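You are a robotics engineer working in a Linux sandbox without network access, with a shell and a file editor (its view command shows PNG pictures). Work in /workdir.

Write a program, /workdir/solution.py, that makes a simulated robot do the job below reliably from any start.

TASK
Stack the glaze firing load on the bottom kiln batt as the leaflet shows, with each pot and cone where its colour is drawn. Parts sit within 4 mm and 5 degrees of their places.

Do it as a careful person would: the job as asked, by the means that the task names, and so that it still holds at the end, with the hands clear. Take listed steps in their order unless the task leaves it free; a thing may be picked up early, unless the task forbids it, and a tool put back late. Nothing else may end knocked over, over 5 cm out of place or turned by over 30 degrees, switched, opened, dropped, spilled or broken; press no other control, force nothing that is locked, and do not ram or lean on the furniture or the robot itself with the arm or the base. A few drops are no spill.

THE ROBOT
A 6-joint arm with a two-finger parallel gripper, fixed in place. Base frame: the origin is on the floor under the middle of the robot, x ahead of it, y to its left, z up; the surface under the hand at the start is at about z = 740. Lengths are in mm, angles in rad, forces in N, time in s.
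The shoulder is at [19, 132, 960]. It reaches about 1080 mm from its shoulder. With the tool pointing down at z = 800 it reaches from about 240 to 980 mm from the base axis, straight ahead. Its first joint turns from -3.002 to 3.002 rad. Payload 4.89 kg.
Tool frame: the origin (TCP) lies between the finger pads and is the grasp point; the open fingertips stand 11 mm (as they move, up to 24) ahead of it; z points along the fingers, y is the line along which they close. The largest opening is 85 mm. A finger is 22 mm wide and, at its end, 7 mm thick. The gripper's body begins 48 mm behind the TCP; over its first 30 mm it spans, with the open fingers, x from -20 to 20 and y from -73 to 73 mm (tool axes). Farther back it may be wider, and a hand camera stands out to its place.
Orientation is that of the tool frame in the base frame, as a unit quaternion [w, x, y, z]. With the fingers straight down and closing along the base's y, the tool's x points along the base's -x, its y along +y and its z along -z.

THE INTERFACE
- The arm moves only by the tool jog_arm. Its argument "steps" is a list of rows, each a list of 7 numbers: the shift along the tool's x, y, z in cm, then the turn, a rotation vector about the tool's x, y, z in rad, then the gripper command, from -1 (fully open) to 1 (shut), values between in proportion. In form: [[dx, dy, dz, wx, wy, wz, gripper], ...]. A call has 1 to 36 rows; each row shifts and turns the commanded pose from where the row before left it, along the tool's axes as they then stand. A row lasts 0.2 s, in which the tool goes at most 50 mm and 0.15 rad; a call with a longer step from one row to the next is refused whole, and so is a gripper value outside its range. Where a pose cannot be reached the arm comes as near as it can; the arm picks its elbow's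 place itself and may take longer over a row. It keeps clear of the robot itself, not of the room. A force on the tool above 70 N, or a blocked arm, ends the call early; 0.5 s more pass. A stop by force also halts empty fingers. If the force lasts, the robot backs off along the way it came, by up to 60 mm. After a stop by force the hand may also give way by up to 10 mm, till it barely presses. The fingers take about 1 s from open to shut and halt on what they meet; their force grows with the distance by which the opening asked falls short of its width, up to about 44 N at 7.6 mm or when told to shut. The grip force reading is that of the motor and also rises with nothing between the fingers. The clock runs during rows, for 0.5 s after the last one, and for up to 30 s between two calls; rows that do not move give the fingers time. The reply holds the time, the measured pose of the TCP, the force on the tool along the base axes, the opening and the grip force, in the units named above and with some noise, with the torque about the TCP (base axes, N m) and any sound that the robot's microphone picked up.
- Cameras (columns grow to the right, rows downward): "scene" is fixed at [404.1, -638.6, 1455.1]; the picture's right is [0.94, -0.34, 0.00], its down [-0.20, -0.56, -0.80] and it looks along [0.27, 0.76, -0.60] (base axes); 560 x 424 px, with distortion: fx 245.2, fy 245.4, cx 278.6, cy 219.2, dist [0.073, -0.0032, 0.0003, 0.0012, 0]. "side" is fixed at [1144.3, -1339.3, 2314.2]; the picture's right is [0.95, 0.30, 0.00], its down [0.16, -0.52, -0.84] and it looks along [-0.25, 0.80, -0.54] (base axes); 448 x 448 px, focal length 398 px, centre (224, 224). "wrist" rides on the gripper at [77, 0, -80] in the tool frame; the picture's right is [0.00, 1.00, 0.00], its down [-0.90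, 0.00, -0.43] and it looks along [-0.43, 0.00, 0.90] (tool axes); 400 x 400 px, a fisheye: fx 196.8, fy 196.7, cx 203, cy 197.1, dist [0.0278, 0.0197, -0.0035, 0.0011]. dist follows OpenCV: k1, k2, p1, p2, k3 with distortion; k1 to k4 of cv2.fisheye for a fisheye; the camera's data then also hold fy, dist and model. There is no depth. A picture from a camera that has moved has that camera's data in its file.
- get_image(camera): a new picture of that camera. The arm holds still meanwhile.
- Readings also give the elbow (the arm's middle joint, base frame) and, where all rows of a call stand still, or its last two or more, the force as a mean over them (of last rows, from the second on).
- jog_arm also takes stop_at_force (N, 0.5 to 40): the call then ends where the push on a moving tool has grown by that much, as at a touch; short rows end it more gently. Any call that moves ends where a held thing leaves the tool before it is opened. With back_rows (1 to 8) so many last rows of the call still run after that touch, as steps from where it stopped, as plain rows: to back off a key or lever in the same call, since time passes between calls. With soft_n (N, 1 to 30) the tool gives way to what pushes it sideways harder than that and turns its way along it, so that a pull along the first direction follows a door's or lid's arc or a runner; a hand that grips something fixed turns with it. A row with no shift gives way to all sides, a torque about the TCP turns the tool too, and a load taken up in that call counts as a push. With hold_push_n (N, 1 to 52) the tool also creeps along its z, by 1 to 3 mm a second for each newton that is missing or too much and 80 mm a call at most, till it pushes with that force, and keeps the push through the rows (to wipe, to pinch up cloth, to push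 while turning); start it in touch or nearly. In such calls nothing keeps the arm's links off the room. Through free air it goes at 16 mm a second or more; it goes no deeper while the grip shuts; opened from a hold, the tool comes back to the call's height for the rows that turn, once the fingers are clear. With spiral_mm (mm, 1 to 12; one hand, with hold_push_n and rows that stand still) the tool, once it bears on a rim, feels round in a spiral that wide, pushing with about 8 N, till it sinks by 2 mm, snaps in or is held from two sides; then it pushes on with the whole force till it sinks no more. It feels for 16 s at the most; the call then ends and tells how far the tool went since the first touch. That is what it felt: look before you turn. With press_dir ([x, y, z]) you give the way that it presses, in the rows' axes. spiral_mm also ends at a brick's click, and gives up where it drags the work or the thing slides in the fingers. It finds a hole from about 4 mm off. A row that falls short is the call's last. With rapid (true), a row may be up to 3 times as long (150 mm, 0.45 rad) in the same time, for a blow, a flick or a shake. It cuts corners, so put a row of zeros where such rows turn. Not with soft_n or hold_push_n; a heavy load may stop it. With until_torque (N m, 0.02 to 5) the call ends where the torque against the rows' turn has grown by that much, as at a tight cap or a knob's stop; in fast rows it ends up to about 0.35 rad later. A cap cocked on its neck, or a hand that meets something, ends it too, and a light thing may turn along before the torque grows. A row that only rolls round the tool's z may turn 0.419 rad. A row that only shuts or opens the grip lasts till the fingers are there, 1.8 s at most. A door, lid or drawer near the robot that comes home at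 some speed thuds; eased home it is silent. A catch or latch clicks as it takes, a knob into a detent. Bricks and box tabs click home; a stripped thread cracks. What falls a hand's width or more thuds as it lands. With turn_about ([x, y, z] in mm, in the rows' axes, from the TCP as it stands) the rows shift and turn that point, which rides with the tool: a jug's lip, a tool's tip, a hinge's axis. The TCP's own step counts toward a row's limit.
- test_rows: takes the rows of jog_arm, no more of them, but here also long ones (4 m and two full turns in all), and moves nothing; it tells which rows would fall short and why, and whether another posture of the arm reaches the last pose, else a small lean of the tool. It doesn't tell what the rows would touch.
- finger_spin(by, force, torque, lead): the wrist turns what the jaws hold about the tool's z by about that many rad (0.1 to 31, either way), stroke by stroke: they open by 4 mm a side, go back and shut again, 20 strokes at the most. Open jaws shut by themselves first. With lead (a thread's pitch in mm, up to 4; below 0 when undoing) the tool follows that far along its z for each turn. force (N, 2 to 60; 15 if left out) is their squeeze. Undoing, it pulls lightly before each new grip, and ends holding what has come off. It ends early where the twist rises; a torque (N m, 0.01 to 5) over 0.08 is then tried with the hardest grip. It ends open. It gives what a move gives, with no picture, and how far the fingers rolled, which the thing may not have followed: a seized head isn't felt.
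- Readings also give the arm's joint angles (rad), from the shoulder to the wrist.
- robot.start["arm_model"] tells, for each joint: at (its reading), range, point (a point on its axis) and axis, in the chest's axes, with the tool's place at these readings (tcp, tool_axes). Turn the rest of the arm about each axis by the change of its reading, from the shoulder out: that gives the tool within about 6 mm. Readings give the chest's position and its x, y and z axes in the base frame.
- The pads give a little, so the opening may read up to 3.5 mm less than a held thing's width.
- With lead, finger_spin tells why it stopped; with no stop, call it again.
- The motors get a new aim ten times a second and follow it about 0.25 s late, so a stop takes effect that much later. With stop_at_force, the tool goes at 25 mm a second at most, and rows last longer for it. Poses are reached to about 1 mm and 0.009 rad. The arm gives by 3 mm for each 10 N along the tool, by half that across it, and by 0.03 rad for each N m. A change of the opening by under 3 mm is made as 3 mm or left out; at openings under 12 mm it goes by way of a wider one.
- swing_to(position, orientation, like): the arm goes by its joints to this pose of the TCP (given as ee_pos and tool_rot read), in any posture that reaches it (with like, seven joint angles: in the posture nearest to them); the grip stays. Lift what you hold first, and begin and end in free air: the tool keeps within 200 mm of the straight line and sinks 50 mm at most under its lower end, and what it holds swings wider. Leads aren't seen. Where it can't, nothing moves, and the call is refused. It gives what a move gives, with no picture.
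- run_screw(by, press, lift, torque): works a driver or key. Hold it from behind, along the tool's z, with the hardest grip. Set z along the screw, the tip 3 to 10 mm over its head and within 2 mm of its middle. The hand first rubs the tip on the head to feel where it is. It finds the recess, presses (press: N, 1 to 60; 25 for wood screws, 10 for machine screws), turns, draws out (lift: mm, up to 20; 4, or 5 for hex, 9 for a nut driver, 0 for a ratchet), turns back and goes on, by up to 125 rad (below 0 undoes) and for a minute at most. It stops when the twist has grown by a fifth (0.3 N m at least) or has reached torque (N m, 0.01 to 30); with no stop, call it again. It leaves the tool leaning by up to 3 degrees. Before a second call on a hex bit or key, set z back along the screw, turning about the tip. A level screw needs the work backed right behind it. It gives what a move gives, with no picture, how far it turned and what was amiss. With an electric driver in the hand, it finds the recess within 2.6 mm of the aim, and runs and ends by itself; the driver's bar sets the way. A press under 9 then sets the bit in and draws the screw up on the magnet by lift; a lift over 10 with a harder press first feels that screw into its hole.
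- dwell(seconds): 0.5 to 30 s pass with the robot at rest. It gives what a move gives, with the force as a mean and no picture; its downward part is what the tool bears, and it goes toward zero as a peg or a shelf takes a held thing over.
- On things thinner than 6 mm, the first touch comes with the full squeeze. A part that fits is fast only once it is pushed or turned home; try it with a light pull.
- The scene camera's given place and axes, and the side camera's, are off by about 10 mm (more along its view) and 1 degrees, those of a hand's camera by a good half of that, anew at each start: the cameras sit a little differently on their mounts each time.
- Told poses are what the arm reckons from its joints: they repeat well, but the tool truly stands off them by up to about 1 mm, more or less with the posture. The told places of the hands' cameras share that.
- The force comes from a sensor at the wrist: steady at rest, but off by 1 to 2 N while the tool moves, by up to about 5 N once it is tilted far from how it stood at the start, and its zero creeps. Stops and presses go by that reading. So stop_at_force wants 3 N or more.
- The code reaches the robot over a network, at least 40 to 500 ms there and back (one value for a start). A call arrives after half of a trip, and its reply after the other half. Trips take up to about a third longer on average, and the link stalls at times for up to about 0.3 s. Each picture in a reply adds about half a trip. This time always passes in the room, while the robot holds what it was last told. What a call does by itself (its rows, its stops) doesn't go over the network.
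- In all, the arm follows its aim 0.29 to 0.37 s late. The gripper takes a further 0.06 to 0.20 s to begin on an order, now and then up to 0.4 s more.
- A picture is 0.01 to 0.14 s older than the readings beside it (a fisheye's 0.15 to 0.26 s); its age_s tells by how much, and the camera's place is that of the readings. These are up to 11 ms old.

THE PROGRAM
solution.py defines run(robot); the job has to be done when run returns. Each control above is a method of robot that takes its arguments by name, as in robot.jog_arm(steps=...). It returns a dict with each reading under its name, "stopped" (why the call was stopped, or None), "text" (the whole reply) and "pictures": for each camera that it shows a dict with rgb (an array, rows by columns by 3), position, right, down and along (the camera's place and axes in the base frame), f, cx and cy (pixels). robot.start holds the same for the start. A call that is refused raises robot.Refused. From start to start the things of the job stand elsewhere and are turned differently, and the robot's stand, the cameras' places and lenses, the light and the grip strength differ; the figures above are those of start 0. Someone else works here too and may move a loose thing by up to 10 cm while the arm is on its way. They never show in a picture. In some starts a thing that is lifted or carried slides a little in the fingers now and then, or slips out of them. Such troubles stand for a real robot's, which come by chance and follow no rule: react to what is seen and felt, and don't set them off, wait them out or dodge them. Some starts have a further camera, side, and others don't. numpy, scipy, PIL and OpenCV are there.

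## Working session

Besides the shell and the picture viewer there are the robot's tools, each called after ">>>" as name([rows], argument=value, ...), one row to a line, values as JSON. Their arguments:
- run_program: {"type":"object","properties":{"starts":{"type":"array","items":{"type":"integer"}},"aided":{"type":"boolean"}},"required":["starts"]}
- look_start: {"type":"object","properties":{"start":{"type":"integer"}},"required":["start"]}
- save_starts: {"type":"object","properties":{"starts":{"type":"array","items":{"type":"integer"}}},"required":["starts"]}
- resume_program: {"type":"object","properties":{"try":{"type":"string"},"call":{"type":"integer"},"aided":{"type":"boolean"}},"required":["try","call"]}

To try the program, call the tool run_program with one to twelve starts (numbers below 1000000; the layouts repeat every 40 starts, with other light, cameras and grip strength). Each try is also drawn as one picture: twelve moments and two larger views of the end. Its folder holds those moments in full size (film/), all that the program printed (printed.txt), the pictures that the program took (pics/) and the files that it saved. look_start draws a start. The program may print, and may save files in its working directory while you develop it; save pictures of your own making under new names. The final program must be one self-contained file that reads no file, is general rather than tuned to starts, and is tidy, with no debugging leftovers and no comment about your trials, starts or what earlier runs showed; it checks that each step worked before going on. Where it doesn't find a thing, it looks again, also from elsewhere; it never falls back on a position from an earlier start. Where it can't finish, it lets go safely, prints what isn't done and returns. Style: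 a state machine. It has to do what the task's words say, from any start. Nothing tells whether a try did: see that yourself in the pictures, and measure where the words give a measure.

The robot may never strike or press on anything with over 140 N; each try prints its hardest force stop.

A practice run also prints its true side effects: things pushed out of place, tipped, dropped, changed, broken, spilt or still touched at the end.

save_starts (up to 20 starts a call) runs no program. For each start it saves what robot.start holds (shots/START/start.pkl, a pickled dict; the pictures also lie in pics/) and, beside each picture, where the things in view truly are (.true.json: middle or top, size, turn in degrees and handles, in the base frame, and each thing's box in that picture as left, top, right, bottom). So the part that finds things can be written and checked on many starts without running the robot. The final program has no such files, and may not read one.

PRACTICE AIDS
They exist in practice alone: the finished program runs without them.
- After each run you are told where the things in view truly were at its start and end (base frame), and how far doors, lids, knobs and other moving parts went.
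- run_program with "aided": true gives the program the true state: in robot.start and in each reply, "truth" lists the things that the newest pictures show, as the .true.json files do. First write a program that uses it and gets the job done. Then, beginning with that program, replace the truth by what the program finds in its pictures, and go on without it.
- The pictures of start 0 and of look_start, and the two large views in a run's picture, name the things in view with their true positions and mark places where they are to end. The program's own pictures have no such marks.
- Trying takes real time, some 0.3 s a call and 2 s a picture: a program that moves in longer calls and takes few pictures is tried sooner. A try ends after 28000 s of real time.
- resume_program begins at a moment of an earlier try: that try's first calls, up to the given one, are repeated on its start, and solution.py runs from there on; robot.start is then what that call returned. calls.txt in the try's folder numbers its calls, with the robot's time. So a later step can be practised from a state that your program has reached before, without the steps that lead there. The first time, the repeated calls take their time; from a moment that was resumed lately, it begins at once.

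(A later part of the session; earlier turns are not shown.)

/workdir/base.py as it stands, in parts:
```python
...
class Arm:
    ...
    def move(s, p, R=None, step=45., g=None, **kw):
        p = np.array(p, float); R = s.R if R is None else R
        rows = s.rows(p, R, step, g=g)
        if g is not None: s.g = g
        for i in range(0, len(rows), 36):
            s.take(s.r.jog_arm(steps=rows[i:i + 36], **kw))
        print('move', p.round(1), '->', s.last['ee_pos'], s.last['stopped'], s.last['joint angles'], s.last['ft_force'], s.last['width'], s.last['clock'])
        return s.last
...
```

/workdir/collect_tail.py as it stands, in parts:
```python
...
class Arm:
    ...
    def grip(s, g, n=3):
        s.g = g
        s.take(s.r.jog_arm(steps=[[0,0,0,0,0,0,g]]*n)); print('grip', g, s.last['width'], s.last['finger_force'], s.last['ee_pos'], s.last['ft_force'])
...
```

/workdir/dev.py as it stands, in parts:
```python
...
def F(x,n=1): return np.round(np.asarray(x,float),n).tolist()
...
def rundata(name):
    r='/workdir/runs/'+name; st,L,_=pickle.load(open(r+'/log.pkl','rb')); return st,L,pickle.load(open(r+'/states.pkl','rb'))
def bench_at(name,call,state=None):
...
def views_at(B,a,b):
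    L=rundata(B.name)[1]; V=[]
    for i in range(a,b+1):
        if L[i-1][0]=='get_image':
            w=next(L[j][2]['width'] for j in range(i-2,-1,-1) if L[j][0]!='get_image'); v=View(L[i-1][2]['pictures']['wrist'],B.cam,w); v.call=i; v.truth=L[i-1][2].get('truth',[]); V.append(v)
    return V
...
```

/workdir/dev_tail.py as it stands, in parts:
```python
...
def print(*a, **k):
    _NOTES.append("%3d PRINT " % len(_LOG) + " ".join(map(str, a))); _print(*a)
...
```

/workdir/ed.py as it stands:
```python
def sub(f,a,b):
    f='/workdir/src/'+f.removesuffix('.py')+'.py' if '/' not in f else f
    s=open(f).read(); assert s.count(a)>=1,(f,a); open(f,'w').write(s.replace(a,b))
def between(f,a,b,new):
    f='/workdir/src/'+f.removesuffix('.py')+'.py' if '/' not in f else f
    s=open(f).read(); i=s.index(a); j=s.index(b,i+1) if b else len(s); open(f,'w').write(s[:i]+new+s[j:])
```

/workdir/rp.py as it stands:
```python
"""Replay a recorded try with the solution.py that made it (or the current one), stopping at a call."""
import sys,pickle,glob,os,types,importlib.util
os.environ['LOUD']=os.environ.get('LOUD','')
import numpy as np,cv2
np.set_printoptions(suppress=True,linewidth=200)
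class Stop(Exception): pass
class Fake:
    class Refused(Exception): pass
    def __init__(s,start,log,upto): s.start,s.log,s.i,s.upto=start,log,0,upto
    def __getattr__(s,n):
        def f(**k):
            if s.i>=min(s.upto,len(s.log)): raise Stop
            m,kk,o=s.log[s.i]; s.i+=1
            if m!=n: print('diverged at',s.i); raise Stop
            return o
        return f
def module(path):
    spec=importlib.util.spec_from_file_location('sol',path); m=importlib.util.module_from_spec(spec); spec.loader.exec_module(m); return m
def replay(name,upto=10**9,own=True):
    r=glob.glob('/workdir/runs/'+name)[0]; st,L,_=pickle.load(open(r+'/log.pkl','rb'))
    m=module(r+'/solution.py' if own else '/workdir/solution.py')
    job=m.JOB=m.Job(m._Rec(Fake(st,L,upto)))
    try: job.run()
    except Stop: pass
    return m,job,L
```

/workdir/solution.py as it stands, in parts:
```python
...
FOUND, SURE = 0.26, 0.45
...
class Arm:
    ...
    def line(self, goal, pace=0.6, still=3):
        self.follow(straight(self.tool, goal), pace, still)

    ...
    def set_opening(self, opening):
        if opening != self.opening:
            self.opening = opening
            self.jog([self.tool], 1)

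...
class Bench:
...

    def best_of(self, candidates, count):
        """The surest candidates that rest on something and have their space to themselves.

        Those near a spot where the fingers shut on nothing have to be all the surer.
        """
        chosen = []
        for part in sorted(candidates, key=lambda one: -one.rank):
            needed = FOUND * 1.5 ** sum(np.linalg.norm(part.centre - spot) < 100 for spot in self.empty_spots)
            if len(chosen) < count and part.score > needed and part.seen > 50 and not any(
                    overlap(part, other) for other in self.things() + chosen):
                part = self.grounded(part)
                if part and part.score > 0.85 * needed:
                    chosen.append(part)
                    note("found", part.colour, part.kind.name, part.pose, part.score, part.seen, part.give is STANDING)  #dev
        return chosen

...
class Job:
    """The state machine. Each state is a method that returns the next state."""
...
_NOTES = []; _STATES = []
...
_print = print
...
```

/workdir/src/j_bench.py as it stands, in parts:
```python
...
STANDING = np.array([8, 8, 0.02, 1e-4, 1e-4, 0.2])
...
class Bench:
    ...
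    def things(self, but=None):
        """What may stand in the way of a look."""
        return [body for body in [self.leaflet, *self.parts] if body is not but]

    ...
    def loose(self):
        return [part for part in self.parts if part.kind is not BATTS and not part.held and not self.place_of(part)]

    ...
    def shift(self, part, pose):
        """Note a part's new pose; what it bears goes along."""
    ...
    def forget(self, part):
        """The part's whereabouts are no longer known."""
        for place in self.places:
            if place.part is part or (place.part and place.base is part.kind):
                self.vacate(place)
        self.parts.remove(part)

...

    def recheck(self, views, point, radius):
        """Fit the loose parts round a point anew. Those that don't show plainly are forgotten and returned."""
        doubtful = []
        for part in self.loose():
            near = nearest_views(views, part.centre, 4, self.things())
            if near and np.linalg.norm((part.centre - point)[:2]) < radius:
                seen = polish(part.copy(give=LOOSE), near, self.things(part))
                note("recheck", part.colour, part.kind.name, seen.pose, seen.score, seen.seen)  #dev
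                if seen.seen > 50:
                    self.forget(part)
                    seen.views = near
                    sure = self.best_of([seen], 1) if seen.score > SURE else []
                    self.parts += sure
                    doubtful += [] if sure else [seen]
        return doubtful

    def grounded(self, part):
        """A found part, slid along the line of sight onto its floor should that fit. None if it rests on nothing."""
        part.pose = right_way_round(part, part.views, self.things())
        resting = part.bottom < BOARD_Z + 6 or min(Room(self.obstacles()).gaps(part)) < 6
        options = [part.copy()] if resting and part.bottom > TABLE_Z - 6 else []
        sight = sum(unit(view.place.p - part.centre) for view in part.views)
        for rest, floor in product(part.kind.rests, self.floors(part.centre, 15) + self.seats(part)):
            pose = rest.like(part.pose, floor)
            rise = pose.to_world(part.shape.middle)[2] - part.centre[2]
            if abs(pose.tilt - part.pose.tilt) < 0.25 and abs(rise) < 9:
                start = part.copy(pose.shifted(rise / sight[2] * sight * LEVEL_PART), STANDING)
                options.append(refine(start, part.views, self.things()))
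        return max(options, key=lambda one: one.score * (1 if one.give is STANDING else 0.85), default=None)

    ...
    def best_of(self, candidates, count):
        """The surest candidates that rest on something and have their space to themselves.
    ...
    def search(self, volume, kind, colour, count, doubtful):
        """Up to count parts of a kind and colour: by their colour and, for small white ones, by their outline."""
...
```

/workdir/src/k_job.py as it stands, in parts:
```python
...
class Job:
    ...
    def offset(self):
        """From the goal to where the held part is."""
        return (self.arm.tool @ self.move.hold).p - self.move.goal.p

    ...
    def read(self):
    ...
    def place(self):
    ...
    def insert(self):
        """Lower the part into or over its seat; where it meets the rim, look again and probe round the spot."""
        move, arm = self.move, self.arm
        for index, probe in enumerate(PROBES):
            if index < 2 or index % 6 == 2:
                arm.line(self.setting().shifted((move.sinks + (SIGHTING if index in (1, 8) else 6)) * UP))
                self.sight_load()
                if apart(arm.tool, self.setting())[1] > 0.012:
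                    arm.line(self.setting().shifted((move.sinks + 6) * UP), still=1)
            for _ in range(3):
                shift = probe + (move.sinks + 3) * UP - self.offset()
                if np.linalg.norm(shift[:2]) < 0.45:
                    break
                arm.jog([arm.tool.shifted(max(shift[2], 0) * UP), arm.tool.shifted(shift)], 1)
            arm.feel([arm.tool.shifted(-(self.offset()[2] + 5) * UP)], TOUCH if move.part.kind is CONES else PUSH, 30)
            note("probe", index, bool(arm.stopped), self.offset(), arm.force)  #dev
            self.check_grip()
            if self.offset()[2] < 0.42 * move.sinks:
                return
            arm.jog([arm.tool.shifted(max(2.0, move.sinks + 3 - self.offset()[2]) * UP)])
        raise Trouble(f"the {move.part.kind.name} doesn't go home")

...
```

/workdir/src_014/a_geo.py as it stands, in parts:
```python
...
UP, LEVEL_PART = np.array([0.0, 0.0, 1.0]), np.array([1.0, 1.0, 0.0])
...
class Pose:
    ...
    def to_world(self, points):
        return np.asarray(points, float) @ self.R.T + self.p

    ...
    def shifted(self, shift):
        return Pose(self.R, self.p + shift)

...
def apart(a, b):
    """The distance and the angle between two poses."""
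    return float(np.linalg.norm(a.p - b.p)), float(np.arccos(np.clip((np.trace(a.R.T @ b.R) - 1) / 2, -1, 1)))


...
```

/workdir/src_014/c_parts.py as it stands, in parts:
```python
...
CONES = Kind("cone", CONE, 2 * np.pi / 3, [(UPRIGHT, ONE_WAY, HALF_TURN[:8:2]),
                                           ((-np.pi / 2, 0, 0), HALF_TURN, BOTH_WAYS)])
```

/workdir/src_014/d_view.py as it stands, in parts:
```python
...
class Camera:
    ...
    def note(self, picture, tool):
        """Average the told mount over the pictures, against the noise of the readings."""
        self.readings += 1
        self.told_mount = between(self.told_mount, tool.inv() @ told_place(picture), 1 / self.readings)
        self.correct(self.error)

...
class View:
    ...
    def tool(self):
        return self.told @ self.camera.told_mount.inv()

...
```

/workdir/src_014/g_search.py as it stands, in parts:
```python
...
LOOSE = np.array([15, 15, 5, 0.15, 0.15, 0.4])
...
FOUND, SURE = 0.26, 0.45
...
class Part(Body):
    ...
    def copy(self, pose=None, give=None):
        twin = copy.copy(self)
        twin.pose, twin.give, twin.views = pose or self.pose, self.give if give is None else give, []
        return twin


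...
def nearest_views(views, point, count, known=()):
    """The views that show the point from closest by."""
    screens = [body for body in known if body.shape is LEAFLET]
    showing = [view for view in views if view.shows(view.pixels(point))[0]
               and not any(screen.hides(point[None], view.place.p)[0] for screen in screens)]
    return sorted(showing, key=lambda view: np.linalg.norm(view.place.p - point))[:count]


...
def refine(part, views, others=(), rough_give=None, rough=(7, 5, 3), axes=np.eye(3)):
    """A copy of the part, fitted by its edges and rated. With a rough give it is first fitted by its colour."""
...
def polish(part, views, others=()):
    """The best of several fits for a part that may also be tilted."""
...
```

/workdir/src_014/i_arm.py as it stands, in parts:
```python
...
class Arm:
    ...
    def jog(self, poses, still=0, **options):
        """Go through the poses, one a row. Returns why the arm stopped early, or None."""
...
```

```bash
cd /workdir && export OMP_NUM_THREADS=1 OPENBLAS_NUM_THREADS=1 && cat > t_recheck.py <<'EOF'
from dev import *
for r in sys.argv[1:]:
    name=os.path.basename(r); st,L,S=rundata(name)
    for (c,n,D),(c2,_,_) in zip(S,S[1:]):
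        if n!='SEEK': continue
        B=bench_at(name,c,'SEEK'); V=views_at(B,c+1,c2)
        if not V: continue
        aim=np.mean([v.place.to_world((0,0,250)) for v in V],0)
        for p in B.loose():
            near=nearest_views(V,p.centre,4,B.things())
            if not near or np.linalg.norm((p.centre-aim)[:2])>200: continue
            key={'holder':'holder','cone':p.colour+' firing','pot':p.colour+' thumb'}.get(p.kind.name,p.kind.name)
            T=[t for v in V for t in v.truth if key in t['name']]
            t=min(T,key=lambda t:np.linalg.norm(np.array(t['centre'])-p.centre),default=None)
            seen=polish(p.copy(give=LOOSE),near,B.things(p)); kept=refine(p,near,B.things(p))
            if seen.seen<=50: continue
            B.parts.remove(p); seen.views=near; g=B.grounded(seen.copy()) if False else None
            s2=seen.copy(); s2.views=near; g=B.grounded(s2); B.parts.append(p)
            d=t and np.linalg.norm((np.array(t['centre'])-p.centre)[:2])
            print(name[4:],c,p.colour[:4],p.kind.name,'st' if p.give is STANDING else 'lo','truly off',t and F(d),'kept',F(kept.score,2),F(apart(kept.pose,p.pose)[0]),'polish',F(seen.score,2),F(apart(seen.pose,p.pose)[0]),'ratio',F(kept.score/max(seen.score,.01),2),'gr',g and (F(g.score,2),g.give is STANDING,F(apart(g.pose,p.pose)[0])),flush=True)
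EOF
(python t_recheck.py runs/013_* runs/015_* > v/re1.txt 2>&1 &  python t_recheck.py runs/014_* runs/016_* > v/re2.txt 2>&1; wait); cat v/re1.txt v/re2.txt | wc -l; cat v/re1.txt v/re2.txt | awk '{for(i=1;i<=NF;i++) if($i=="ratio" && ($(i+1)<0.88)) print; }' | cut -c1-170
```

```text
114
start138 232 terr holder st truly off 17.0 kept 0.05 2.3 polish 0.76 15.0 ratio 0.07 gr (0.76, False, 15.0)
start138 239 grey cone st truly off None kept 0.37 0.7 polish 0.44 2.1 ratio 0.84 gr (0.44, False, 2.1)
start48 286 red cone st truly off 4.0 kept 0.13 2.0 polish 0.38 8.7 ratio 0.34 gr (0.38, False, 8.7)
start51 222 pink pot st truly off 76.3 kept 0.0 0.8 polish 0.0 1.8 ratio 0.0 gr (0.0, False, 1.8)
start61 225 terr holder st truly off 8.9 kept 0.15 2.5 polish 0.68 9.0 ratio 0.22 gr (0.65, True, 9.3)
start62 112 pink pot st truly off 85.3 kept 0.0 0.3 polish 0.0 2.1 ratio 0.0 gr (0.0, False, 2.1)
start62 112 whit prop st truly off 0.3 kept 0.37 1.5 polish 0.49 6.9 ratio 0.75 gr (0.37, True, 1.5)
start62 262 whit prop st truly off 0.6 kept 0.12 0.1 polish 0.39 8.4 ratio 0.32 gr (0.12, True, 0.1)
start62 315 whit prop lo truly off 436.1 kept 0.02 2.9 polish 0.1 15.9 ratio 0.21 gr (0.08, True, 15.7)
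start62 408 whit prop lo truly off 436.8 kept 0.03 3.4 polish 0.07 13.3 ratio 0.36 gr (0.07, True, 15.2)
start66 232 terr holder st truly off 6.4 kept 0.22 2.3 polish 0.75 7.3 ratio 0.3 gr (0.75, True, 7.2)
start76 229 terr holder st truly off 9.3 kept 0.12 2.0 polish 0.7 10.0 ratio 0.17 gr (0.67, True, 10.7)
start76 229 whit cone st truly off 1.3 kept 0.44 2.1 polish 0.67 2.1 ratio 0.66 gr (0.61, True, 0.2)
start10 74 whit setter st truly off 9.3 kept 0.14 1.2 polish 0.29 9.1 ratio 0.49 gr (0.28, True, 9.0)
start16 65 whit setter st truly off 68.1 kept 0.0 2.7 polish -0.0 3.1 ratio 0.09 gr (0.0, True, 3.3)
start7 238 gree pot st truly off 50.4 kept -0.0 1.4 polish -0.0 11.8 ratio -0.43 gr (-0.0, False, 11.8)
start178 251 red cone st truly off 4.2 kept 0.62 1.6 polish 0.73 6.8 ratio 0.86 gr (0.62, True, 1.7)
start178 251 whit cone st truly off 3.1 kept 0.51 3.4 polish 0.67 6.1 ratio 0.76 gr (0.63, True, 5.9)
start63 81 whit setter st truly off 56.2 kept -0.0 1.4 polish -0.0 1.3 ratio -0.23 gr (-0.0, False, 1.3)
start65 243 terr holder st truly off 7.2 kept 0.25 3.5 polish 0.79 5.8 ratio 0.31 gr (0.77, True, 5.8)
start70 105 yell pot st truly off 61.3 kept -0.0 0.8 polish -0.0 2.2 ratio -0.0 gr (-0.0, False, 2.2)
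start20 226 whit cone st truly off 3.9 kept 0.6 0.3 polish 0.7 2.5 ratio 0.86 gr (0.61, True, 0.1)
start31 101 blue pot st truly off 59.7 kept -0.0 2.0 polish -0.0 4.8 ratio -0.14 gr (-0.0, False, 4.8)
start35 238 terr holder st truly off 8.2 kept 0.08 1.3 polish 0.58 8.0 ratio 0.13 gr (0.57, True, 8.2)
start35 238 whit cone st truly off 3.5 kept 0.58 0.3 polish 0.68 3.0 ratio 0.86 gr (0.58, True, 0.3)
start35 238 grey cone st truly off None kept 0.35 1.6 polish 0.45 8.5 ratio 0.78 gr (0.45, False, 8.5)
start35 427 grey cone st truly off None kept 0.24 3.7 polish 0.65 3.2 ratio 0.36 gr (0.65, True, 3.2)
```

```bash
cd /workdir && awk '$1>=262 && $1<=320' runs/013_start48/notes.txt | grep -v "==" | cut -c1-170; grep -h "found.*False" runs/01[3-6]_*/notes.txt | cut -c1-120
```

```text
263 1653 probe 0 True [-0.95 -0.04 0.49] [-0.60 0.40 0.00]
266 1664 track holder <-0.4 -0.9 -0.0 y-0.1 t0.0> 0.65 159
266 1664 check <0.9 -0.2 0.0 y118.5 t0.0> 0.88 79
266 1667 plan step 8: grey cone at [36.0, 0.0] on the holder <884.0 422.2 749.0 y-29.3 t0.0> 2.73 (15.00 None 0.00 4.00 0.28 0.00 [0.39 1.22 0.61 2.00 1.79 0.88])
268 1679 locate [1.58 -0.64 -0.00] 0.73 0.92 55 (0.99 0.94)
271 1692 gripped <-0.4 0.6 -0.2 y0.5 t0.5> [-0.50 -0.20 -0.60] 13.70 23.20
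275 1715 in hand True [1.00 -0.13 0.01] 0.09 0.70 36 13.70
275 1715 track holder <-0.1 0.2 0.0 y0.3 t0.0> 0.53 158
277 1727 in hand True [-0.00 0.00 -0.00] 0.00 0.55 345 13.70
277 1727 track holder <-0.1 0.1 0.0 y-0.3 t0.0> 0.64 138
281 1754 probe 0 True [0.42 0.12 0.23] [-0.20 0.00 -0.40]
284 1764 track holder <-0.2 -0.3 0.0 y-0.4 t0.0> 0.56 149
284 1764 check <1.2 -0.2 0.0 y-2.8 t0.0> 0.75 55
284 1765 plan step 8: red cone at [-36.0, 0.0] on the holder <890.3 484.3 749.0 y114.2 t0.0> 2.92 (15.00 None 0.00 4.00 -0.42 2.09 [0.33 1.20 0.74 2.28 1.33 2.56])
286 1776 locate [-3.11 -4.38 0.00] 0.83 0.99 41 (0.88)
292 1799 recheck red cone <883.0 479.4 749.4 y130.2 t4.9> 0.38 211
292 1800 candidates red cone (<887.5 482.2 750.3 y85.8 t0.9> 0.53 0.99) (<883.0 479.4 749.4 y130.2 t4.9> 0.39 0.99)
292 1800 found red cone <887.2 481.7 749.0 y86.5 t0.0> 0.49 True
292 1800 plan step 8: red cone at [-36.0, 0.0] on the holder <887.2 481.7 749.0 y86.5 t0.0> 2.91 (15.00 None 0.00 4.00 0.42 5.24 [0.38 1.17 0.80 2.39 1.54 -0.08])
294 1811 locate [1.68 1.40 -0.00] 0.78 0.99 79 (0.98)
297 1821 gripped <-0.3 -0.7 0.6 y-0.2 t0.4> [-0.50 0.70 -0.70] 13.70 28.30
301 1842 in hand True [-0.28 0.02 -0.01] 0.00 0.71 43 13.70
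301 1843 track holder <-0.0 -0.2 0.0 y0.1 t0.0> 0.73 191
303 1856 in hand True [0.16 0.01 -0.00] 0.02 0.69 43 13.70
303 1856 track holder <0.4 0.4 0.0 y0.1 t0.0> 0.66 173
305 1879 probe 0 True [0.35 -0.48 0.33] [-1.20 0.50 -0.40]
308 1891 track holder <-0.3 -1.4 0.0 y1.9 t0.0> 0.65 178
308 1891 check <1.5 2.2 -0.0 y120.3 t0.0> 0.76 79
314 1912 track batt <-3.7 0.3 0.0 y-0.1 t0.0> 0.55 171
314 1913 review step 5: white shelf at [0.0, 0.0] on the batt <3.9 -1.7 0.0 y-0.2 t0.0> 0.68 1094
320 1949 track batt <3.8 -0.8 -0.0 y0.0 t0.0> 0.78 258
320 1949 review step 2: white setter at [-60.0, 32.0] on the batt <0.2 -1.3 0.0 y0.0 t0.0> 0.00 0
320 1949 review step 2: white setter at [0.0, -36.0] on the batt <0.5 -1.8 0.0 y-0.0 t0.0> 0.00 0
320 1949 review step 2: white setter at [60.0, 32.0] on the batt <0.5 -1.0 0.0 y0.0 t0.0> 0.00 0
320 1949 review step 3: blue pot at [-60.0, 32.0] on the batt <0.9 -1.0 0.0 y-0.0 t0.0> 0.00 0
320 1949 review step 3: yellow pot at [0.0, -36.0] on the batt <0.9 -0.7 0.0 y0.0 t0.0> 0.00 0
320 1950 review step 3: teal pot at [60.0, 32.0] on the batt <0.3 -1.2 0.0 y0.0 t0.0> 0.00 0
320 1950 review step 4: white prop at [0.0, 58.0] on the batt <-0.2 -0.6 0.0 y-0.0 t0.0> 0.00 0
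320 1950 review step 4: white prop at [-88.0, -58.0] on the batt <0.3 -0.7 0.0 y0.1 t0.0> 0.55 37
320 1950 review step 4: white prop at [88.0, -58.0] on the batt <-0.2 -0.7 0.0 y0.2 t0.0> 0.59 17
239 1463 found terracotta holder <441.7 961.2 747.6 y-164.9 t8.2> 0.76 False
245 1506 found terracotta holder <441.7 961.0 747.6 y-164.9 t8.3> 0.76 False
245 1509 found grey cone <392.6 832.1 750.9 y14.4 t0.5> 0.44 False
251 1552 found terracotta holder <441.8 961.1 747.6 y-164.8 t8.2> 0.74 False
257 1590 found terracotta holder <441.8 960.8 748.1 y-164.9 t8.2> 0.74 False
263 1628 found terracotta holder <441.6 961.0 747.6 y-164.9 t8.2> 0.76 False
263 1628 found red cone <357.0 874.0 746.8 y129.1 t4.7> 0.64 False
 45  314 found white setter <952.2 -54.0 748.7 y78.1 t20.2> 0.60 False
 45  314 found white setter <807.2 -4.9 747.0 y76.7 t16.1> 0.68 False
118  863 found white prop <568.9 -448.6 753.6 y132.4 t93.9> 0.35 False
288 1848 found white cone <856.5 230.1 753.0 y-65.7 t6.0> 0.56 False
308 1991 found white prop <587.9 457.0 765.2 y-86.0 t97.3> 0.63 False
341 2220 found white cone <858.1 229.1 754.0 y54.3 t7.9> 0.45 False
381 2488 found white cone <857.4 229.4 753.3 y48.1 t7.2> 0.60 False
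401 2644 found white prop <586.6 456.7 766.2 y-86.1 t98.1> 0.62 False
 47  363 found red cone <878.8 394.6 752.6 y142.9 t3.8> 0.59 False
235 1499 found white cone <898.6 321.0 751.1 y94.2 t0.9> 0.67 False
 46  302 found white setter <943.7 -51.6 747.8 y120.1 t18.4> 0.63 446 False
 46  255 found white prop <647.2 -218.7 814.4 y144.7 t179.7> 0.58 435 False
 46  252 found terracotta holder <927.6 307.4 747.7 y179.8 t32.1> 0.64 1006 False
244 1419 found terracotta holder <927.7 307.0 747.5 y179.7 t31.0> 0.66 584 False
250 1453 found terracotta holder <927.8 307.0 747.1 y179.7 t30.9> 0.63 624 False
256 1486 found terracotta holder <927.9 307.0 747.0 y179.7 t30.5> 0.63 624 False
262 1522 found terracotta holder <927.8 307.0 747.1 y179.6 t30.6> 0.62 624 False
 45  225 found white setter <950.5 -302.7 749.6 y136.8 t22.5> 0.56 462 False
 46  217 found terracotta holder <927.5 306.0 747.6 y179.9 t31.6> 0.61 1009 False
 46  227 found white setter <951.4 -279.5 748.6 y57.2 t20.2> 0.60 480 False
 46  239 found white setter <930.3 -153.1 748.4 y102.5 t19.5> 0.66 459 False
 45  218 found white setter <949.2 -126.7 749.3 y124.1 t21.9> 0.50 473 False
 45  228 found grey cone <825.8 446.4 751.3 y91.5 t0.9> 0.42 273 False
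 46  226 found white setter <951.0 -191.7 749.3 y77.6 t21.5> 0.56 468 False
244 1161 found grey cone <860.9 390.5 754.0 y-13.6 t6.7> 0.45 174 False
 45  236 found terracotta holder <947.2 343.3 748.6 y-123.0 t10.6> 0.70 926 False
```

```bash
cd /workdir && grep -H "PRINT" runs/01[0-6]_*/notes.txt | grep -v "stacked" | sed 's/runs\///; s/\/notes.txt//' | cut -c1-140; python - <<'EOF'
import glob,re,collections,numpy as np
D=collections.defaultdict(list)
for f in sorted(glob.glob('runs/01[2-6]_*/notes.txt')):
    kind=None; L=open(f).read().split('\n')
    for i,l in enumerate(L):
        m=re.search(r'plan step \d: \w+ (\w+)',l)
        if m: kind=m.group(1)
        m=re.search(r'probe (\d+) \w+ \[([^\]]+)\]',l)
        if m: D[kind].append((int(m.group(1)),float(m.group(2).split()[2])))
for k,v in D.items():
    v=np.array(v); print(k,len(v),'first',(v[:,0]==0).sum(), 'fails at 0',np.sort(v[(v[:,0]==0)&(v[:,1]>3),1]).round(1).tolist()); print('  bottoms',np.percentile(v[v[:,1]<3,1],[0,5,25,50,75,95,100]).round(1))
EOF
```

```text
010_start21:237 PRINT pick: the fingers shut to 21 mm on the holder
010_start21:239 PRINT recover: the arm fell short of a pose
010_start21:251 PRINT pick: the fingers shut to 21 mm on the holder
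010_start21:253 PRINT recover: the arm fell short of a pose
010_start21:264 PRINT pick: the fingers met something on the way to the holder
010_start21:275 PRINT pick: the fingers met something on the way to the holder
010_start21:286 PRINT pick: the fingers met something on the way to the holder
010_start21:297 PRINT pick: the fingers met something on the way to the holder
010_start21:308 PRINT pick: the fingers met something on the way to the holder
010_start21:319 PRINT pick: the fingers met something on the way to the holder
010_start21:330 PRINT pick: the fingers met something on the way to the holder
010_start21:341 PRINT pick: the fingers met something on the way to the holder
010_start21:353 PRINT pick: the fingers met something on the way to the holder
010_start21:364 PRINT pick: the fingers met something on the way to the holder
010_start21:375 PRINT pick: the fingers met something on the way to the holder
010_start21:386 PRINT pick: the fingers met something on the way to the holder
010_start21:397 PRINT pick: the fingers met something on the way to the holder
010_start21:404 PRINT Not done: step 7: terracotta holder at [0.0, -48.0] on the shelf
010_start21:404 PRINT Not done: step 8: red cone at [-36.0, 0.0] on the holder
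010_start21:404 PRINT Not done: step 8: white cone at [0.0, 0.0] on the holder
010_start21:404 PRINT Not done: step 8: grey cone at [36.0, 0.0] on the holder
011_start13:168 PRINT pick: stopped in row 4: the held thing left the tool; the commanded pose is now the measured one
011_start13:585 PRINT pick: the fingers shut to 6 mm on the cone
011_start13:711 PRINT place: the cone doesn't go home
011_start13:733 PRINT choose: there is no grip for step 8: red cone at [-36.0, 0.0] on the holder
011_start13:739 PRINT choose: there is no grip for step 8: red cone at [-36.0, 0.0] on the holder
011_start13:745 PRINT choose: there is no grip for step 8: red cone at [-36.0, 0.0] on the holder
011_start13:751 PRINT choose: there is no grip for step 8: red cone at [-36.0, 0.0] on the holder
011_start13:757 PRINT choose: there is no grip for step 8: red cone at [-36.0, 0.0] on the holder
011_start13:763 PRINT choose: there is no grip for step 8: red cone at [-36.0, 0.0] on the holder
011_start13:769 PRINT Not done: step 8: red cone at [-36.0, 0.0] on the holder
011_start13:769 PRINT Not done: step 8: white cone at [0.0, 0.0] on the holder
011_start13:769 PRINT Not done: step 8: grey cone at [36.0, 0.0] on the holder
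011_start18: 81 PRINT carry: the setter can't be set down in this grip
011_start18:254 PRINT carry: the holder can't be set down in this grip
011_start18:265 PRINT choose: there is no grip for step 7: terracotta holder at [0.0, -48.0] on the shelf
011_start18:271 PRINT choose: there is no grip for step 7: terracotta holder at [0.0, -48.0] on the shelf
011_start18:277 PRINT choose: there is no grip for step 7: terracotta holder at [0.0, -48.0] on the shelf
011_start18:283 PRINT choose: there is no grip for step 7: terracotta holder at [0.0, -48.0] on the shelf
011_start18:289 PRINT choose: there is no grip for step 7: terracotta holder at [0.0, -48.0] on the shelf
011_start18:295 PRINT choose: there is no grip for step 7: terracotta holder at [0.0, -48.0] on the shelf
011_start18:301 PRINT choose: there is no grip for step 7: terracotta holder at [0.0, -48.0] on the shelf
011_start18:307 PRINT choose: there is no grip for step 7: terracotta holder at [0.0, -48.0] on the shelf
011_start18:313 PRINT choose: there is no grip for step 7: terracotta holder at [0.0, -48.0] on the shelf
011_start18:319 PRINT choose: there is no grip for step 7: terracotta holder at [0.0, -48.0] on the shelf
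011_start18:325 PRINT choose: there is no grip for step 7: terracotta holder at [0.0, -48.0] on the shelf
011_start18:331 PRINT choose: there is no grip for step 7: terracotta holder at [0.0, -48.0] on the shelf
011_start18:337 PRINT choose: there is no grip for step 7: terracotta holder at [0.0, -48.0] on the shelf
011_start18:343 PRINT choose: there is no grip for step 7: terracotta holder at [0.0, -48.0] on the shelf
011_start18:349 PRINT Not done: step 7: terracotta holder at [0.0, -48.0] on the shelf
011_start18:349 PRINT Not done: step 8: red cone at [-36.0, 0.0] on the holder
011_start18:349 PRINT Not done: step 8: white cone at [0.0, 0.0] on the holder
011_start18:349 PRINT Not done: step 8: grey cone at [36.0, 0.0] on the holder
011_start21:229 PRINT choose: there is no grip for step 7: terracotta holder at [0.0, -48.0] on the shelf
011_start21:235 PRINT choose: there is no grip for step 7: terracotta holder at [0.0, -48.0] on the shelf
011_start21:241 PRINT choose: there is no grip for step 7: terracotta holder at [0.0, -48.0] on the shelf
011_start21:247 PRINT choose: there is no grip for step 7: terracotta holder at [0.0, -48.0] on the shelf
011_start21:253 PRINT choose: there is no grip for step 7: terracotta holder at [0.0, -48.0] on the shelf
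011_start21:259 PRINT choose: there is no grip for step 7: terracotta holder at [0.0, -48.0] on the shelf
011_start21:265 PRINT choose: there is no grip for step 7: terracotta holder at [0.0, -48.0] on the shelf
011_start21:271 PRINT choose: there is no grip for step 7: terracotta holder at [0.0, -48.0] on the shelf
011_start21:277 PRINT choose: there is no grip for step 7: terracotta holder at [0.0, -48.0] on the shelf
011_start21:283 PRINT choose: there is no grip for step 7: terracotta holder at [0.0, -48.0] on the shelf
011_start21:289 PRINT choose: there is no grip for step 7: terracotta holder at [0.0, -48.0] on the shelf
011_start21:295 PRINT choose: there is no grip for step 7: terracotta holder at [0.0, -48.0] on the shelf
011_start21:301 PRINT choose: there is no grip for step 7: terracotta holder at [0.0, -48.0] on the shelf
011_start21:307 PRINT choose: there is no grip for step 7: terracotta holder at [0.0, -48.0] on the shelf
011_start21:313 PRINT choose: there is no grip for step 7: terracotta holder at [0.0, -48.0] on the shelf
011_start21:319 PRINT choose: there is no grip for step 7: terracotta holder at [0.0, -48.0] on the shelf
011_start21:325 PRINT Not done: step 7: terracotta holder at [0.0, -48.0] on the shelf
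011_start21:325 PRINT Not done: step 8: red cone at [-36.0, 0.0] on the holder
011_start21:325 PRINT Not done: step 8: white cone at [0.0, 0.0] on the holder
011_start21:325 PRINT Not done: step 8: grey cone at [36.0, 0.0] on the holder
011_start22:378 PRINT choose: there is no grip for step 7: terracotta holder at [0.0, -48.0] on the shelf
011_start22:550 PRINT choose: there is no grip for step 8: red cone at [-36.0, 0.0] on the holder
011_start22:570 PRINT Not done: step 8: red cone at [-36.0, 0.0] on the holder
011_start22:570 PRINT Not done: step 8: white cone at [0.0, 0.0] on the holder
011_start22:570 PRINT Not done: step 8: grey cone at [36.0, 0.0] on the holder
011_start26:240 PRINT choose: there is no grip for step 7: terracotta holder at [0.0, -48.0] on the shelf
011_start26:247 PRINT choose: there is no grip for step 7: terracotta holder at [0.0, -48.0] on the shelf
011_start26:253 PRINT choose: there is no grip for step 7: terracotta holder at [0.0, -48.0] on the shelf
011_start26:259 PRINT choose: there is no grip for step 7: terracotta holder at [0.0, -48.0] on the shelf
011_start26:265 PRINT choose: there is no grip for step 7: terracotta holder at [0.0, -48.0] on the shelf
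011_start26:271 PRINT choose: there is no grip for step 7: terracotta holder at [0.0, -48.0] on the shelf
011_start26:277 PRINT choose: there is no grip for step 7: terracotta holder at [0.0, -48.0] on the shelf
011_start26:283 PRINT choose: there is no grip for step 7: terracotta holder at [0.0, -48.0] on the shelf
011_start26:289 PRINT choose: there is no grip for step 7: terracotta holder at [0.0, -48.0] on the shelf
011_start26:295 PRINT choose: there is no grip for step 7: terracotta holder at [0.0, -48.0] on the shelf
011_start26:301 PRINT choose: there is no grip for step 7: terracotta holder at [0.0, -48.0] on the shelf
011_start26:307 PRINT choose: there is no grip for step 7: terracotta holder at [0.0, -48.0] on the shelf
011_start26:313 PRINT choose: there is no grip for step 7: terracotta holder at [0.0, -48.0] on the shelf
011_start26:319 PRINT choose: there is no grip for step 7: terracotta holder at [0.0, -48.0] on the shelf
011_start26:325 PRINT choose: there is no grip for step 7: terracotta holder at [0.0, -48.0] on the shelf
011_start26:331 PRINT Not done: step 7: terracotta holder at [0.0, -48.0] on the shelf
011_start26:331 PRINT Not done: step 8: red cone at [-36.0, 0.0] on the holder
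011_start26:331 PRINT Not done: step 8: white cone at [0.0, 0.0] on the holder
011_start26:331 PRINT Not done: step 8: grey cone at [36.0, 0.0] on the holder
011_start27: 52 PRINT pick: the fingers shut to 44 mm on the setter
011_start9: 92 PRINT pick: the fingers shut to 39 mm on the pot
011_start9:267 PRINT carry: the holder can't be set down in this grip
011_start9:282 PRINT pick: the hand didn't get down to the holder
011_start9:573 PRINT choose: there is no grip for step 8: white cone at [0.0, 0.0] on the holder
011_start9:592 PRINT pick: the fingers shut to 6 mm on the cone
011_start9:605 PRINT pick: the fingers shut to 7 mm on the cone
011_start9:618 PRINT pick: the fingers shut to 6 mm on the cone
011_start9:631 PRINT pick: the fingers shut to 7 mm on the cone
011_start9:644 PRINT pick: the fingers shut to 7 mm on the cone
011_start9:665 PRINT pick: the fingers shut to 7 mm on the cone
011_start9:678 PRINT pick: the fingers shut to 7 mm on the cone
011_start9:686 PRINT Not done: step 8: white cone at [0.0, 0.0] on the holder
011_start9:686 PRINT Not done: step 8: grey cone at [36.0, 0.0] on the holder
012_start21:226 PRINT pick: the fingers shut to 21 mm on the holder
012_start26:230 PRINT pick: the fingers shut to 21 mm on the holder
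012_start26:244 PRINT pick: the fingers shut to 22 mm on the holder
012_start26:258 PRINT pick: the fingers shut to 22 mm on the holder
012_start26:386 PRINT Not done: step 7: terracotta holder at [0.0, -48.0] on the shelf
012_start26:386 PRINT Not done: step 8: red cone at [-36.0, 0.0] on the holder
012_start26:386 PRINT Not done: step 8: white cone at [0.0, 0.0] on the holder
012_start26:386 PRINT Not done: step 8: grey cone at [36.0, 0.0] on the holder
012_start3:383 PRINT place: the cone doesn't go home
012_start36:228 PRINT pick: the fingers shut to 21 mm on the holder
012_start36:242 PRINT pick: the fingers shut to 19 mm on the holder
012_start36:244 PRINT recover: the arm fell short of a pose
012_start36:255 PRINT pick: the fingers shut to 22 mm on the holder
012_start36:383 PRINT Not done: step 7: terracotta holder at [0.0, -48.0] on the shelf
012_start36:383 PRINT Not done: step 8: red cone at [-36.0, 0.0] on the holder
012_start36:383 PRINT Not done: step 8: white cone at [0.0, 0.0] on the holder
012_start36:383 PRINT Not done: step 8: grey cone at [36.0, 0.0] on the holder
013_start138:230 PRINT pick: the fingers shut to 22 mm on the holder
013_start138:239 PRINT choose: there is no grip for step 7: terracotta holder at [0.0, -48.0] on the shelf
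013_start138:245 PRINT choose: there is no grip for step 7: terracotta holder at [0.0, -48.0] on the shelf
013_start138:251 PRINT choose: there is no grip for step 7: terracotta holder at [0.0, -48.0] on the shelf
013_start138:257 PRINT choose: there is no grip for step 7: terracotta holder at [0.0, -48.0] on the shelf
013_start138:263 PRINT Not done: step 7: terracotta holder at [0.0, -48.0] on the shelf
013_start138:263 PRINT Not done: step 8: red cone at [-36.0, 0.0] on the holder
013_start138:263 PRINT Not done: step 8: white cone at [0.0, 0.0] on the holder
013_start138:263 PRINT Not done: step 8: grey cone at [36.0, 0.0] on the holder
013_start51:220 PRINT pick: the fingers shut to 39 mm on the pot
013_start62:247 PRINT place: the prop doesn't go home
013_start62:313 PRINT pick: the fingers shut to 19 mm on the prop
013_start62:406 PRINT pick: the fingers shut to 19 mm on the prop
013_start62:414 PRINT Not done: step 4: white prop at [0.0, 58.0] on the batt
013_start62:414 PRINT Not done: step 5: white shelf at [0.0, 0.0] on the batt
013_start62:414 PRINT Not done: step 6: pink pot at [-66.0, 36.0] on the shelf
013_start62:414 PRINT Not done: step 6: green pot at [66.0, 36.0] on the shelf
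013_start62:414 PRINT Not done: step 7: terracotta holder at [0.0, -48.0] on the shelf
013_start62:414 PRINT Not done: step 8: red cone at [-36.0, 0.0] on the holder
013_start62:414 PRINT Not done: step 8: white cone at [0.0, 0.0] on the holder
013_start62:414 PRINT Not done: step 8: grey cone at [36.0, 0.0] on the holder
014_start102: 77 PRINT pick: the setter has left the fingers
014_start59:161 PRINT pick: the hand didn't get down to the prop
014_start63: 53 PRINT carry: stopped in row 7: the held thing left the tool; the commanded pose is now the measured one
014_start63: 79 PRINT pick: the fingers shut to 44 mm on the setter
014_start65:172 PRINT locate: the prop lies the other way round
014_start70:103 PRINT pick: the fingers shut to 39 mm on the pot
014_start72:172 PRINT locate: the prop lies the other way round
014_start72:238 PRINT choose: there is no grip for step 7: terracotta holder at [0.0, -48.0] on the shelf
014_start72:244 PRINT choose: there is no grip for step 7: terracotta holder at [0.0, -48.0] on the shelf
014_start72:250 PRINT choose: there is no grip for step 7: terracotta holder at [0.0, -48.0] on the shelf
014_start72:256 PRINT choose: there is no grip for step 7: terracotta holder at [0.0, -48.0] on the shelf
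014_start72:262 PRINT Not done: step 7: terracotta holder at [0.0, -48.0] on the shelf
014_start72:262 PRINT Not done: step 8: red cone at [-36.0, 0.0] on the holder
014_start72:262 PRINT Not done: step 8: white cone at [0.0, 0.0] on the holder
014_start72:262 PRINT Not done: step 8: grey cone at [36.0, 0.0] on the holder
015_start16: 63 PRINT pick: the fingers shut to 44 mm on the setter
015_start7:130 PRINT pick: stopped in row 4: the held thing left the tool; the commanded pose is now the measured one
015_start7:236 PRINT pick: the fingers shut to 39 mm on the pot
016_start20:224 PRINT pick: the holder has left the fingers
016_start31: 99 PRINT pick: the fingers shut to 39 mm on the pot
016_start35:263 PRINT pick: stopped in row 4: the held thing left the tool; the commanded pose is now the measured one
016_start35:401 PRINT place: the cone doesn't go home
prop 137 first 120 fails at 0 [13.4]
  bottoms [-0.7 -0.3 -0.   0.1  0.3  0.9  2.4]
shelf 39 first 39 fails at 0 []
  bottoms [0.6 0.7 0.9 1.1 1.2 1.3 1.5]
cone 156 first 107 fails at 0 [7.5, 10.1, 10.3, 10.4, 10.5, 10.7, 10.8, 11.6, 16.8, 16.9]
  bottoms [-1.9  0.1  0.4  0.5  0.7  0.9  1.4]
```

```bash
cd /workdir && python - <<'EOF'
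from ed import *
between('j_bench','    def recheck(self','    def grounded(','''    def recheck(self, views, point, radius):
        """Fit the loose parts round a point anew. Those that don't show plainly are forgotten and returned."""
        doubtful = []
        for part in self.loose():
            near, others = nearest_views(views, part.centre, 4, self.things()), self.things(part)
            if near and np.linalg.norm((part.centre - point)[:2]) < radius:
                seen, unmoved = polish(part.copy(give=LOOSE), near, others), refine(part, near, others)
                note("recheck", part.colour, part.kind.name, seen.pose, seen.score, seen.seen, unmoved.score)  #dev
                if part.give is STANDING and unmoved.score > max(0.7 * seen.score, 0.75 * SURE):
                    self.shift(part, unmoved.pose)
                elif seen.seen > 50:
                    self.forget(part)
                    seen.views = near
                    sure = self.best_of([seen], 1) if seen.score > SURE else []
                    self.parts += sure
                    doubtful += [] if sure else [seen]
        return doubtful

''')
sub('j_bench','''        return max(options, key=lambda one: one.score * (1 if one.give is STANDING else 0.85), default=None)''',
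'''        doubt = 0.7 if part.kind is CONES else 0.85
        return max(options, key=lambda one: one.score * (1 if one.give is STANDING else doubt), default=None)''')
sub('k_job','''            if self.offset()[2] < 0.42 * move.sinks:
                return
            arm.jog([arm.tool.shifted(max(2.0, move.sinks + 3 - self.offset()[2]) * UP)])
''','''            height = self.offset()[2]
            if height < 0.42 * move.sinks:
                return
            if height > move.sinks + 3.5 and index > 1:
                break
            arm.jog([arm.tool.shifted(max(2.0, move.sinks + 3 - height) * UP)])
''')
EOF
cat build.py; grep -n "CHOOSE" runs/016_start28/notes.txt | tail -8; ls runs/016_start28; grep -n "step 7\|step 8\|step 5" runs/016_start28/notes.txt | cut -c1-120
```

```text
import glob,sys,re
dev = len(sys.argv)<2 or sys.argv[1]!='final'
out=[]
for f in sorted(glob.glob('/workdir/src/[a-z]_*.py')):
    lines=[l for l in open(f).read().split('\n') if not re.match(r'from [a-z]_\w+ import \*',l) and (dev or not l.endswith('#dev'))]
    out.append('\n'.join(lines).strip('\n'))
s='\n\n\n'.join(out)+'\n'
if dev: s+=open('/workdir/dev_tail.py').read()
open('/workdir/solution.py','w').write(s); compile(s,'solution.py','exec'); print(len(s.split('\n')),'lines')
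211:196 1087 == CHOOSE
226:209 1138 == CHOOSE
241:222 1176 == CHOOSE
256:235 1238 == CHOOSE
273:250 1299 == CHOOSE
290:267 1374 == CHOOSE
307:288 1440 == CHOOSE
316:294 1455 == CHOOSE
calls.txt
film
film.png
log.pkl
notes.txt
pics
printed.txt
solution.py
states.pkl
195:181 1010 plan step 5: white shelf at [0.0, 0.0] on the batt <732.9 328.7 769.0 y90.8 t0.0> 0.18 (-5.00 None 0.00 0.0
242:222 1176 plan step 7: terracotta holder at [0.0, -48.0] on the shelf <942.2 369.6 749.0 y-109.1 t0.0> 3.83 (2.00 Non
257:235 1240 plan step 8: white cone at [0.0, 0.0] on the holder <849.0 270.3 749.0 y-28.1 t0.0> 2.16 (15.00 None 0.00 4
274:250 1300 plan step 8: grey cone at [36.0, 0.0] on the holder <847.7 330.3 749.0 y91.6 t0.0> 2.40 (15.00 None 0.00 4.
291:267 1375 plan step 8: red cone at [-36.0, 0.0] on the holder <847.0 390.1 749.0 y91.7 t0.0> 2.43 (15.00 None 0.00 4.
312:294 1454 review step 7: terracotta holder at [0.0, -48.0] on the shelf <0.0 0.2 0.0 y-0.6 t0.0> 0.66 554
313:294 1454 review step 8: red cone at [-36.0, 0.0] on the holder <1.0 -0.4 0.0 y-1.1 t0.0> 0.68 174
314:294 1454 review step 8: white cone at [0.0, 0.0] on the holder <0.9 0.3 0.0 y-2.9 t0.0> 0.66 211
315:294 1455 review step 8: grey cone at [36.0, 0.0] on the holder <0.7 0.3 0.0 y-1.2 t0.0> 0.55 211
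```

```bash
cd /workdir && export OMP_NUM_THREADS=1 OPENBLAS_NUM_THREADS=1 && python - <<'EOF'
from ed import *
sub('j_bench','unmoved.score > max(0.7 * seen.score, 0.75 * SURE)','unmoved.score > max(0.7 * seen.score, 1.3 * self.needed(part))')
between('j_bench','    def best_of(self','            if len(chosen) < count','''    def needed(self, part):
        """The score by which a part counts as found; it is higher near a spot where the fingers shut on nothing."""
        return FOUND * 1.5 ** sum(np.linalg.norm(part.centre - spot) < 100 for spot in self.empty_spots)

    def best_of(self, candidates, count):
        """The surest candidates that rest on something and have their space to themselves."""
        chosen = []
        for part in sorted(candidates, key=lambda one: -one.rank):
            needed = self.needed(part)
''')
open('inject.py','w').write('''
_carry = Job.carry; _PLAN = None
def _dropping(job):
    global _PLAN
    if _PLAN is None:
        rng = np.random.RandomState(int(job.arm.robot.start["pictures"]["wrist"]["rgb"].astype(int).sum()) % 2**31)
        _PLAN = {k: [rng.randint(n), rng.uniform(30, 70)] for k, n, p in INJECT if rng.rand() < p}; _print("inject", _PLAN)
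    name = job.move.part.kind.name
    if name in _PLAN and job.move.place:
        _PLAN[name][0] -= 1
        if _PLAN[name][0] < 0:
            h = _PLAN.pop(name)[1]; arm = job.arm; o = arm.opening; note("INJECT", name, h)
            arm.line(job.move.tool.shifted(h * UP)); arm.set_opening(job.move.grip.width + 8); arm.jog([arm.tool], 3); arm.set_opening(o)
    return _carry(job)
Job.carry = _dropping
''')
EOF
python build.py && (echo 'INJECT = [("cone",3,1.0),("pot",5,0.6),("shelf",1,0.4),("prop",3,0.3)]'; cat inject.py) >> solution.py && python - <<'EOF'
import rp
m,job,L=rp.replay('016_start28',60,own=False); print(len(m._LOG)); print('\n'.join(m._NOTES[-4:]))
EOF
```

```text
2386 lines
inject {'cone': [0, 31.52966892829844], 'pot': [0, 43.74874376440047], 'shelf': [0, 63.78219214560435]}
60
 59   45 check <0.3 -1.4 0.0 y27.9 t0.0> 0.74 95
 59   45 == CHOOSE
 59   48 plan step 2: white setter at [0.0, -36.0] on the batt <727.4 -154.7 749.0 y93.9 t0.0> 0.69 (2.00 None 0.00 7.00 0.00 [-0.42 0.73 1.58 2.31 1.57 1.34])
 59   48 == LOCATE
```

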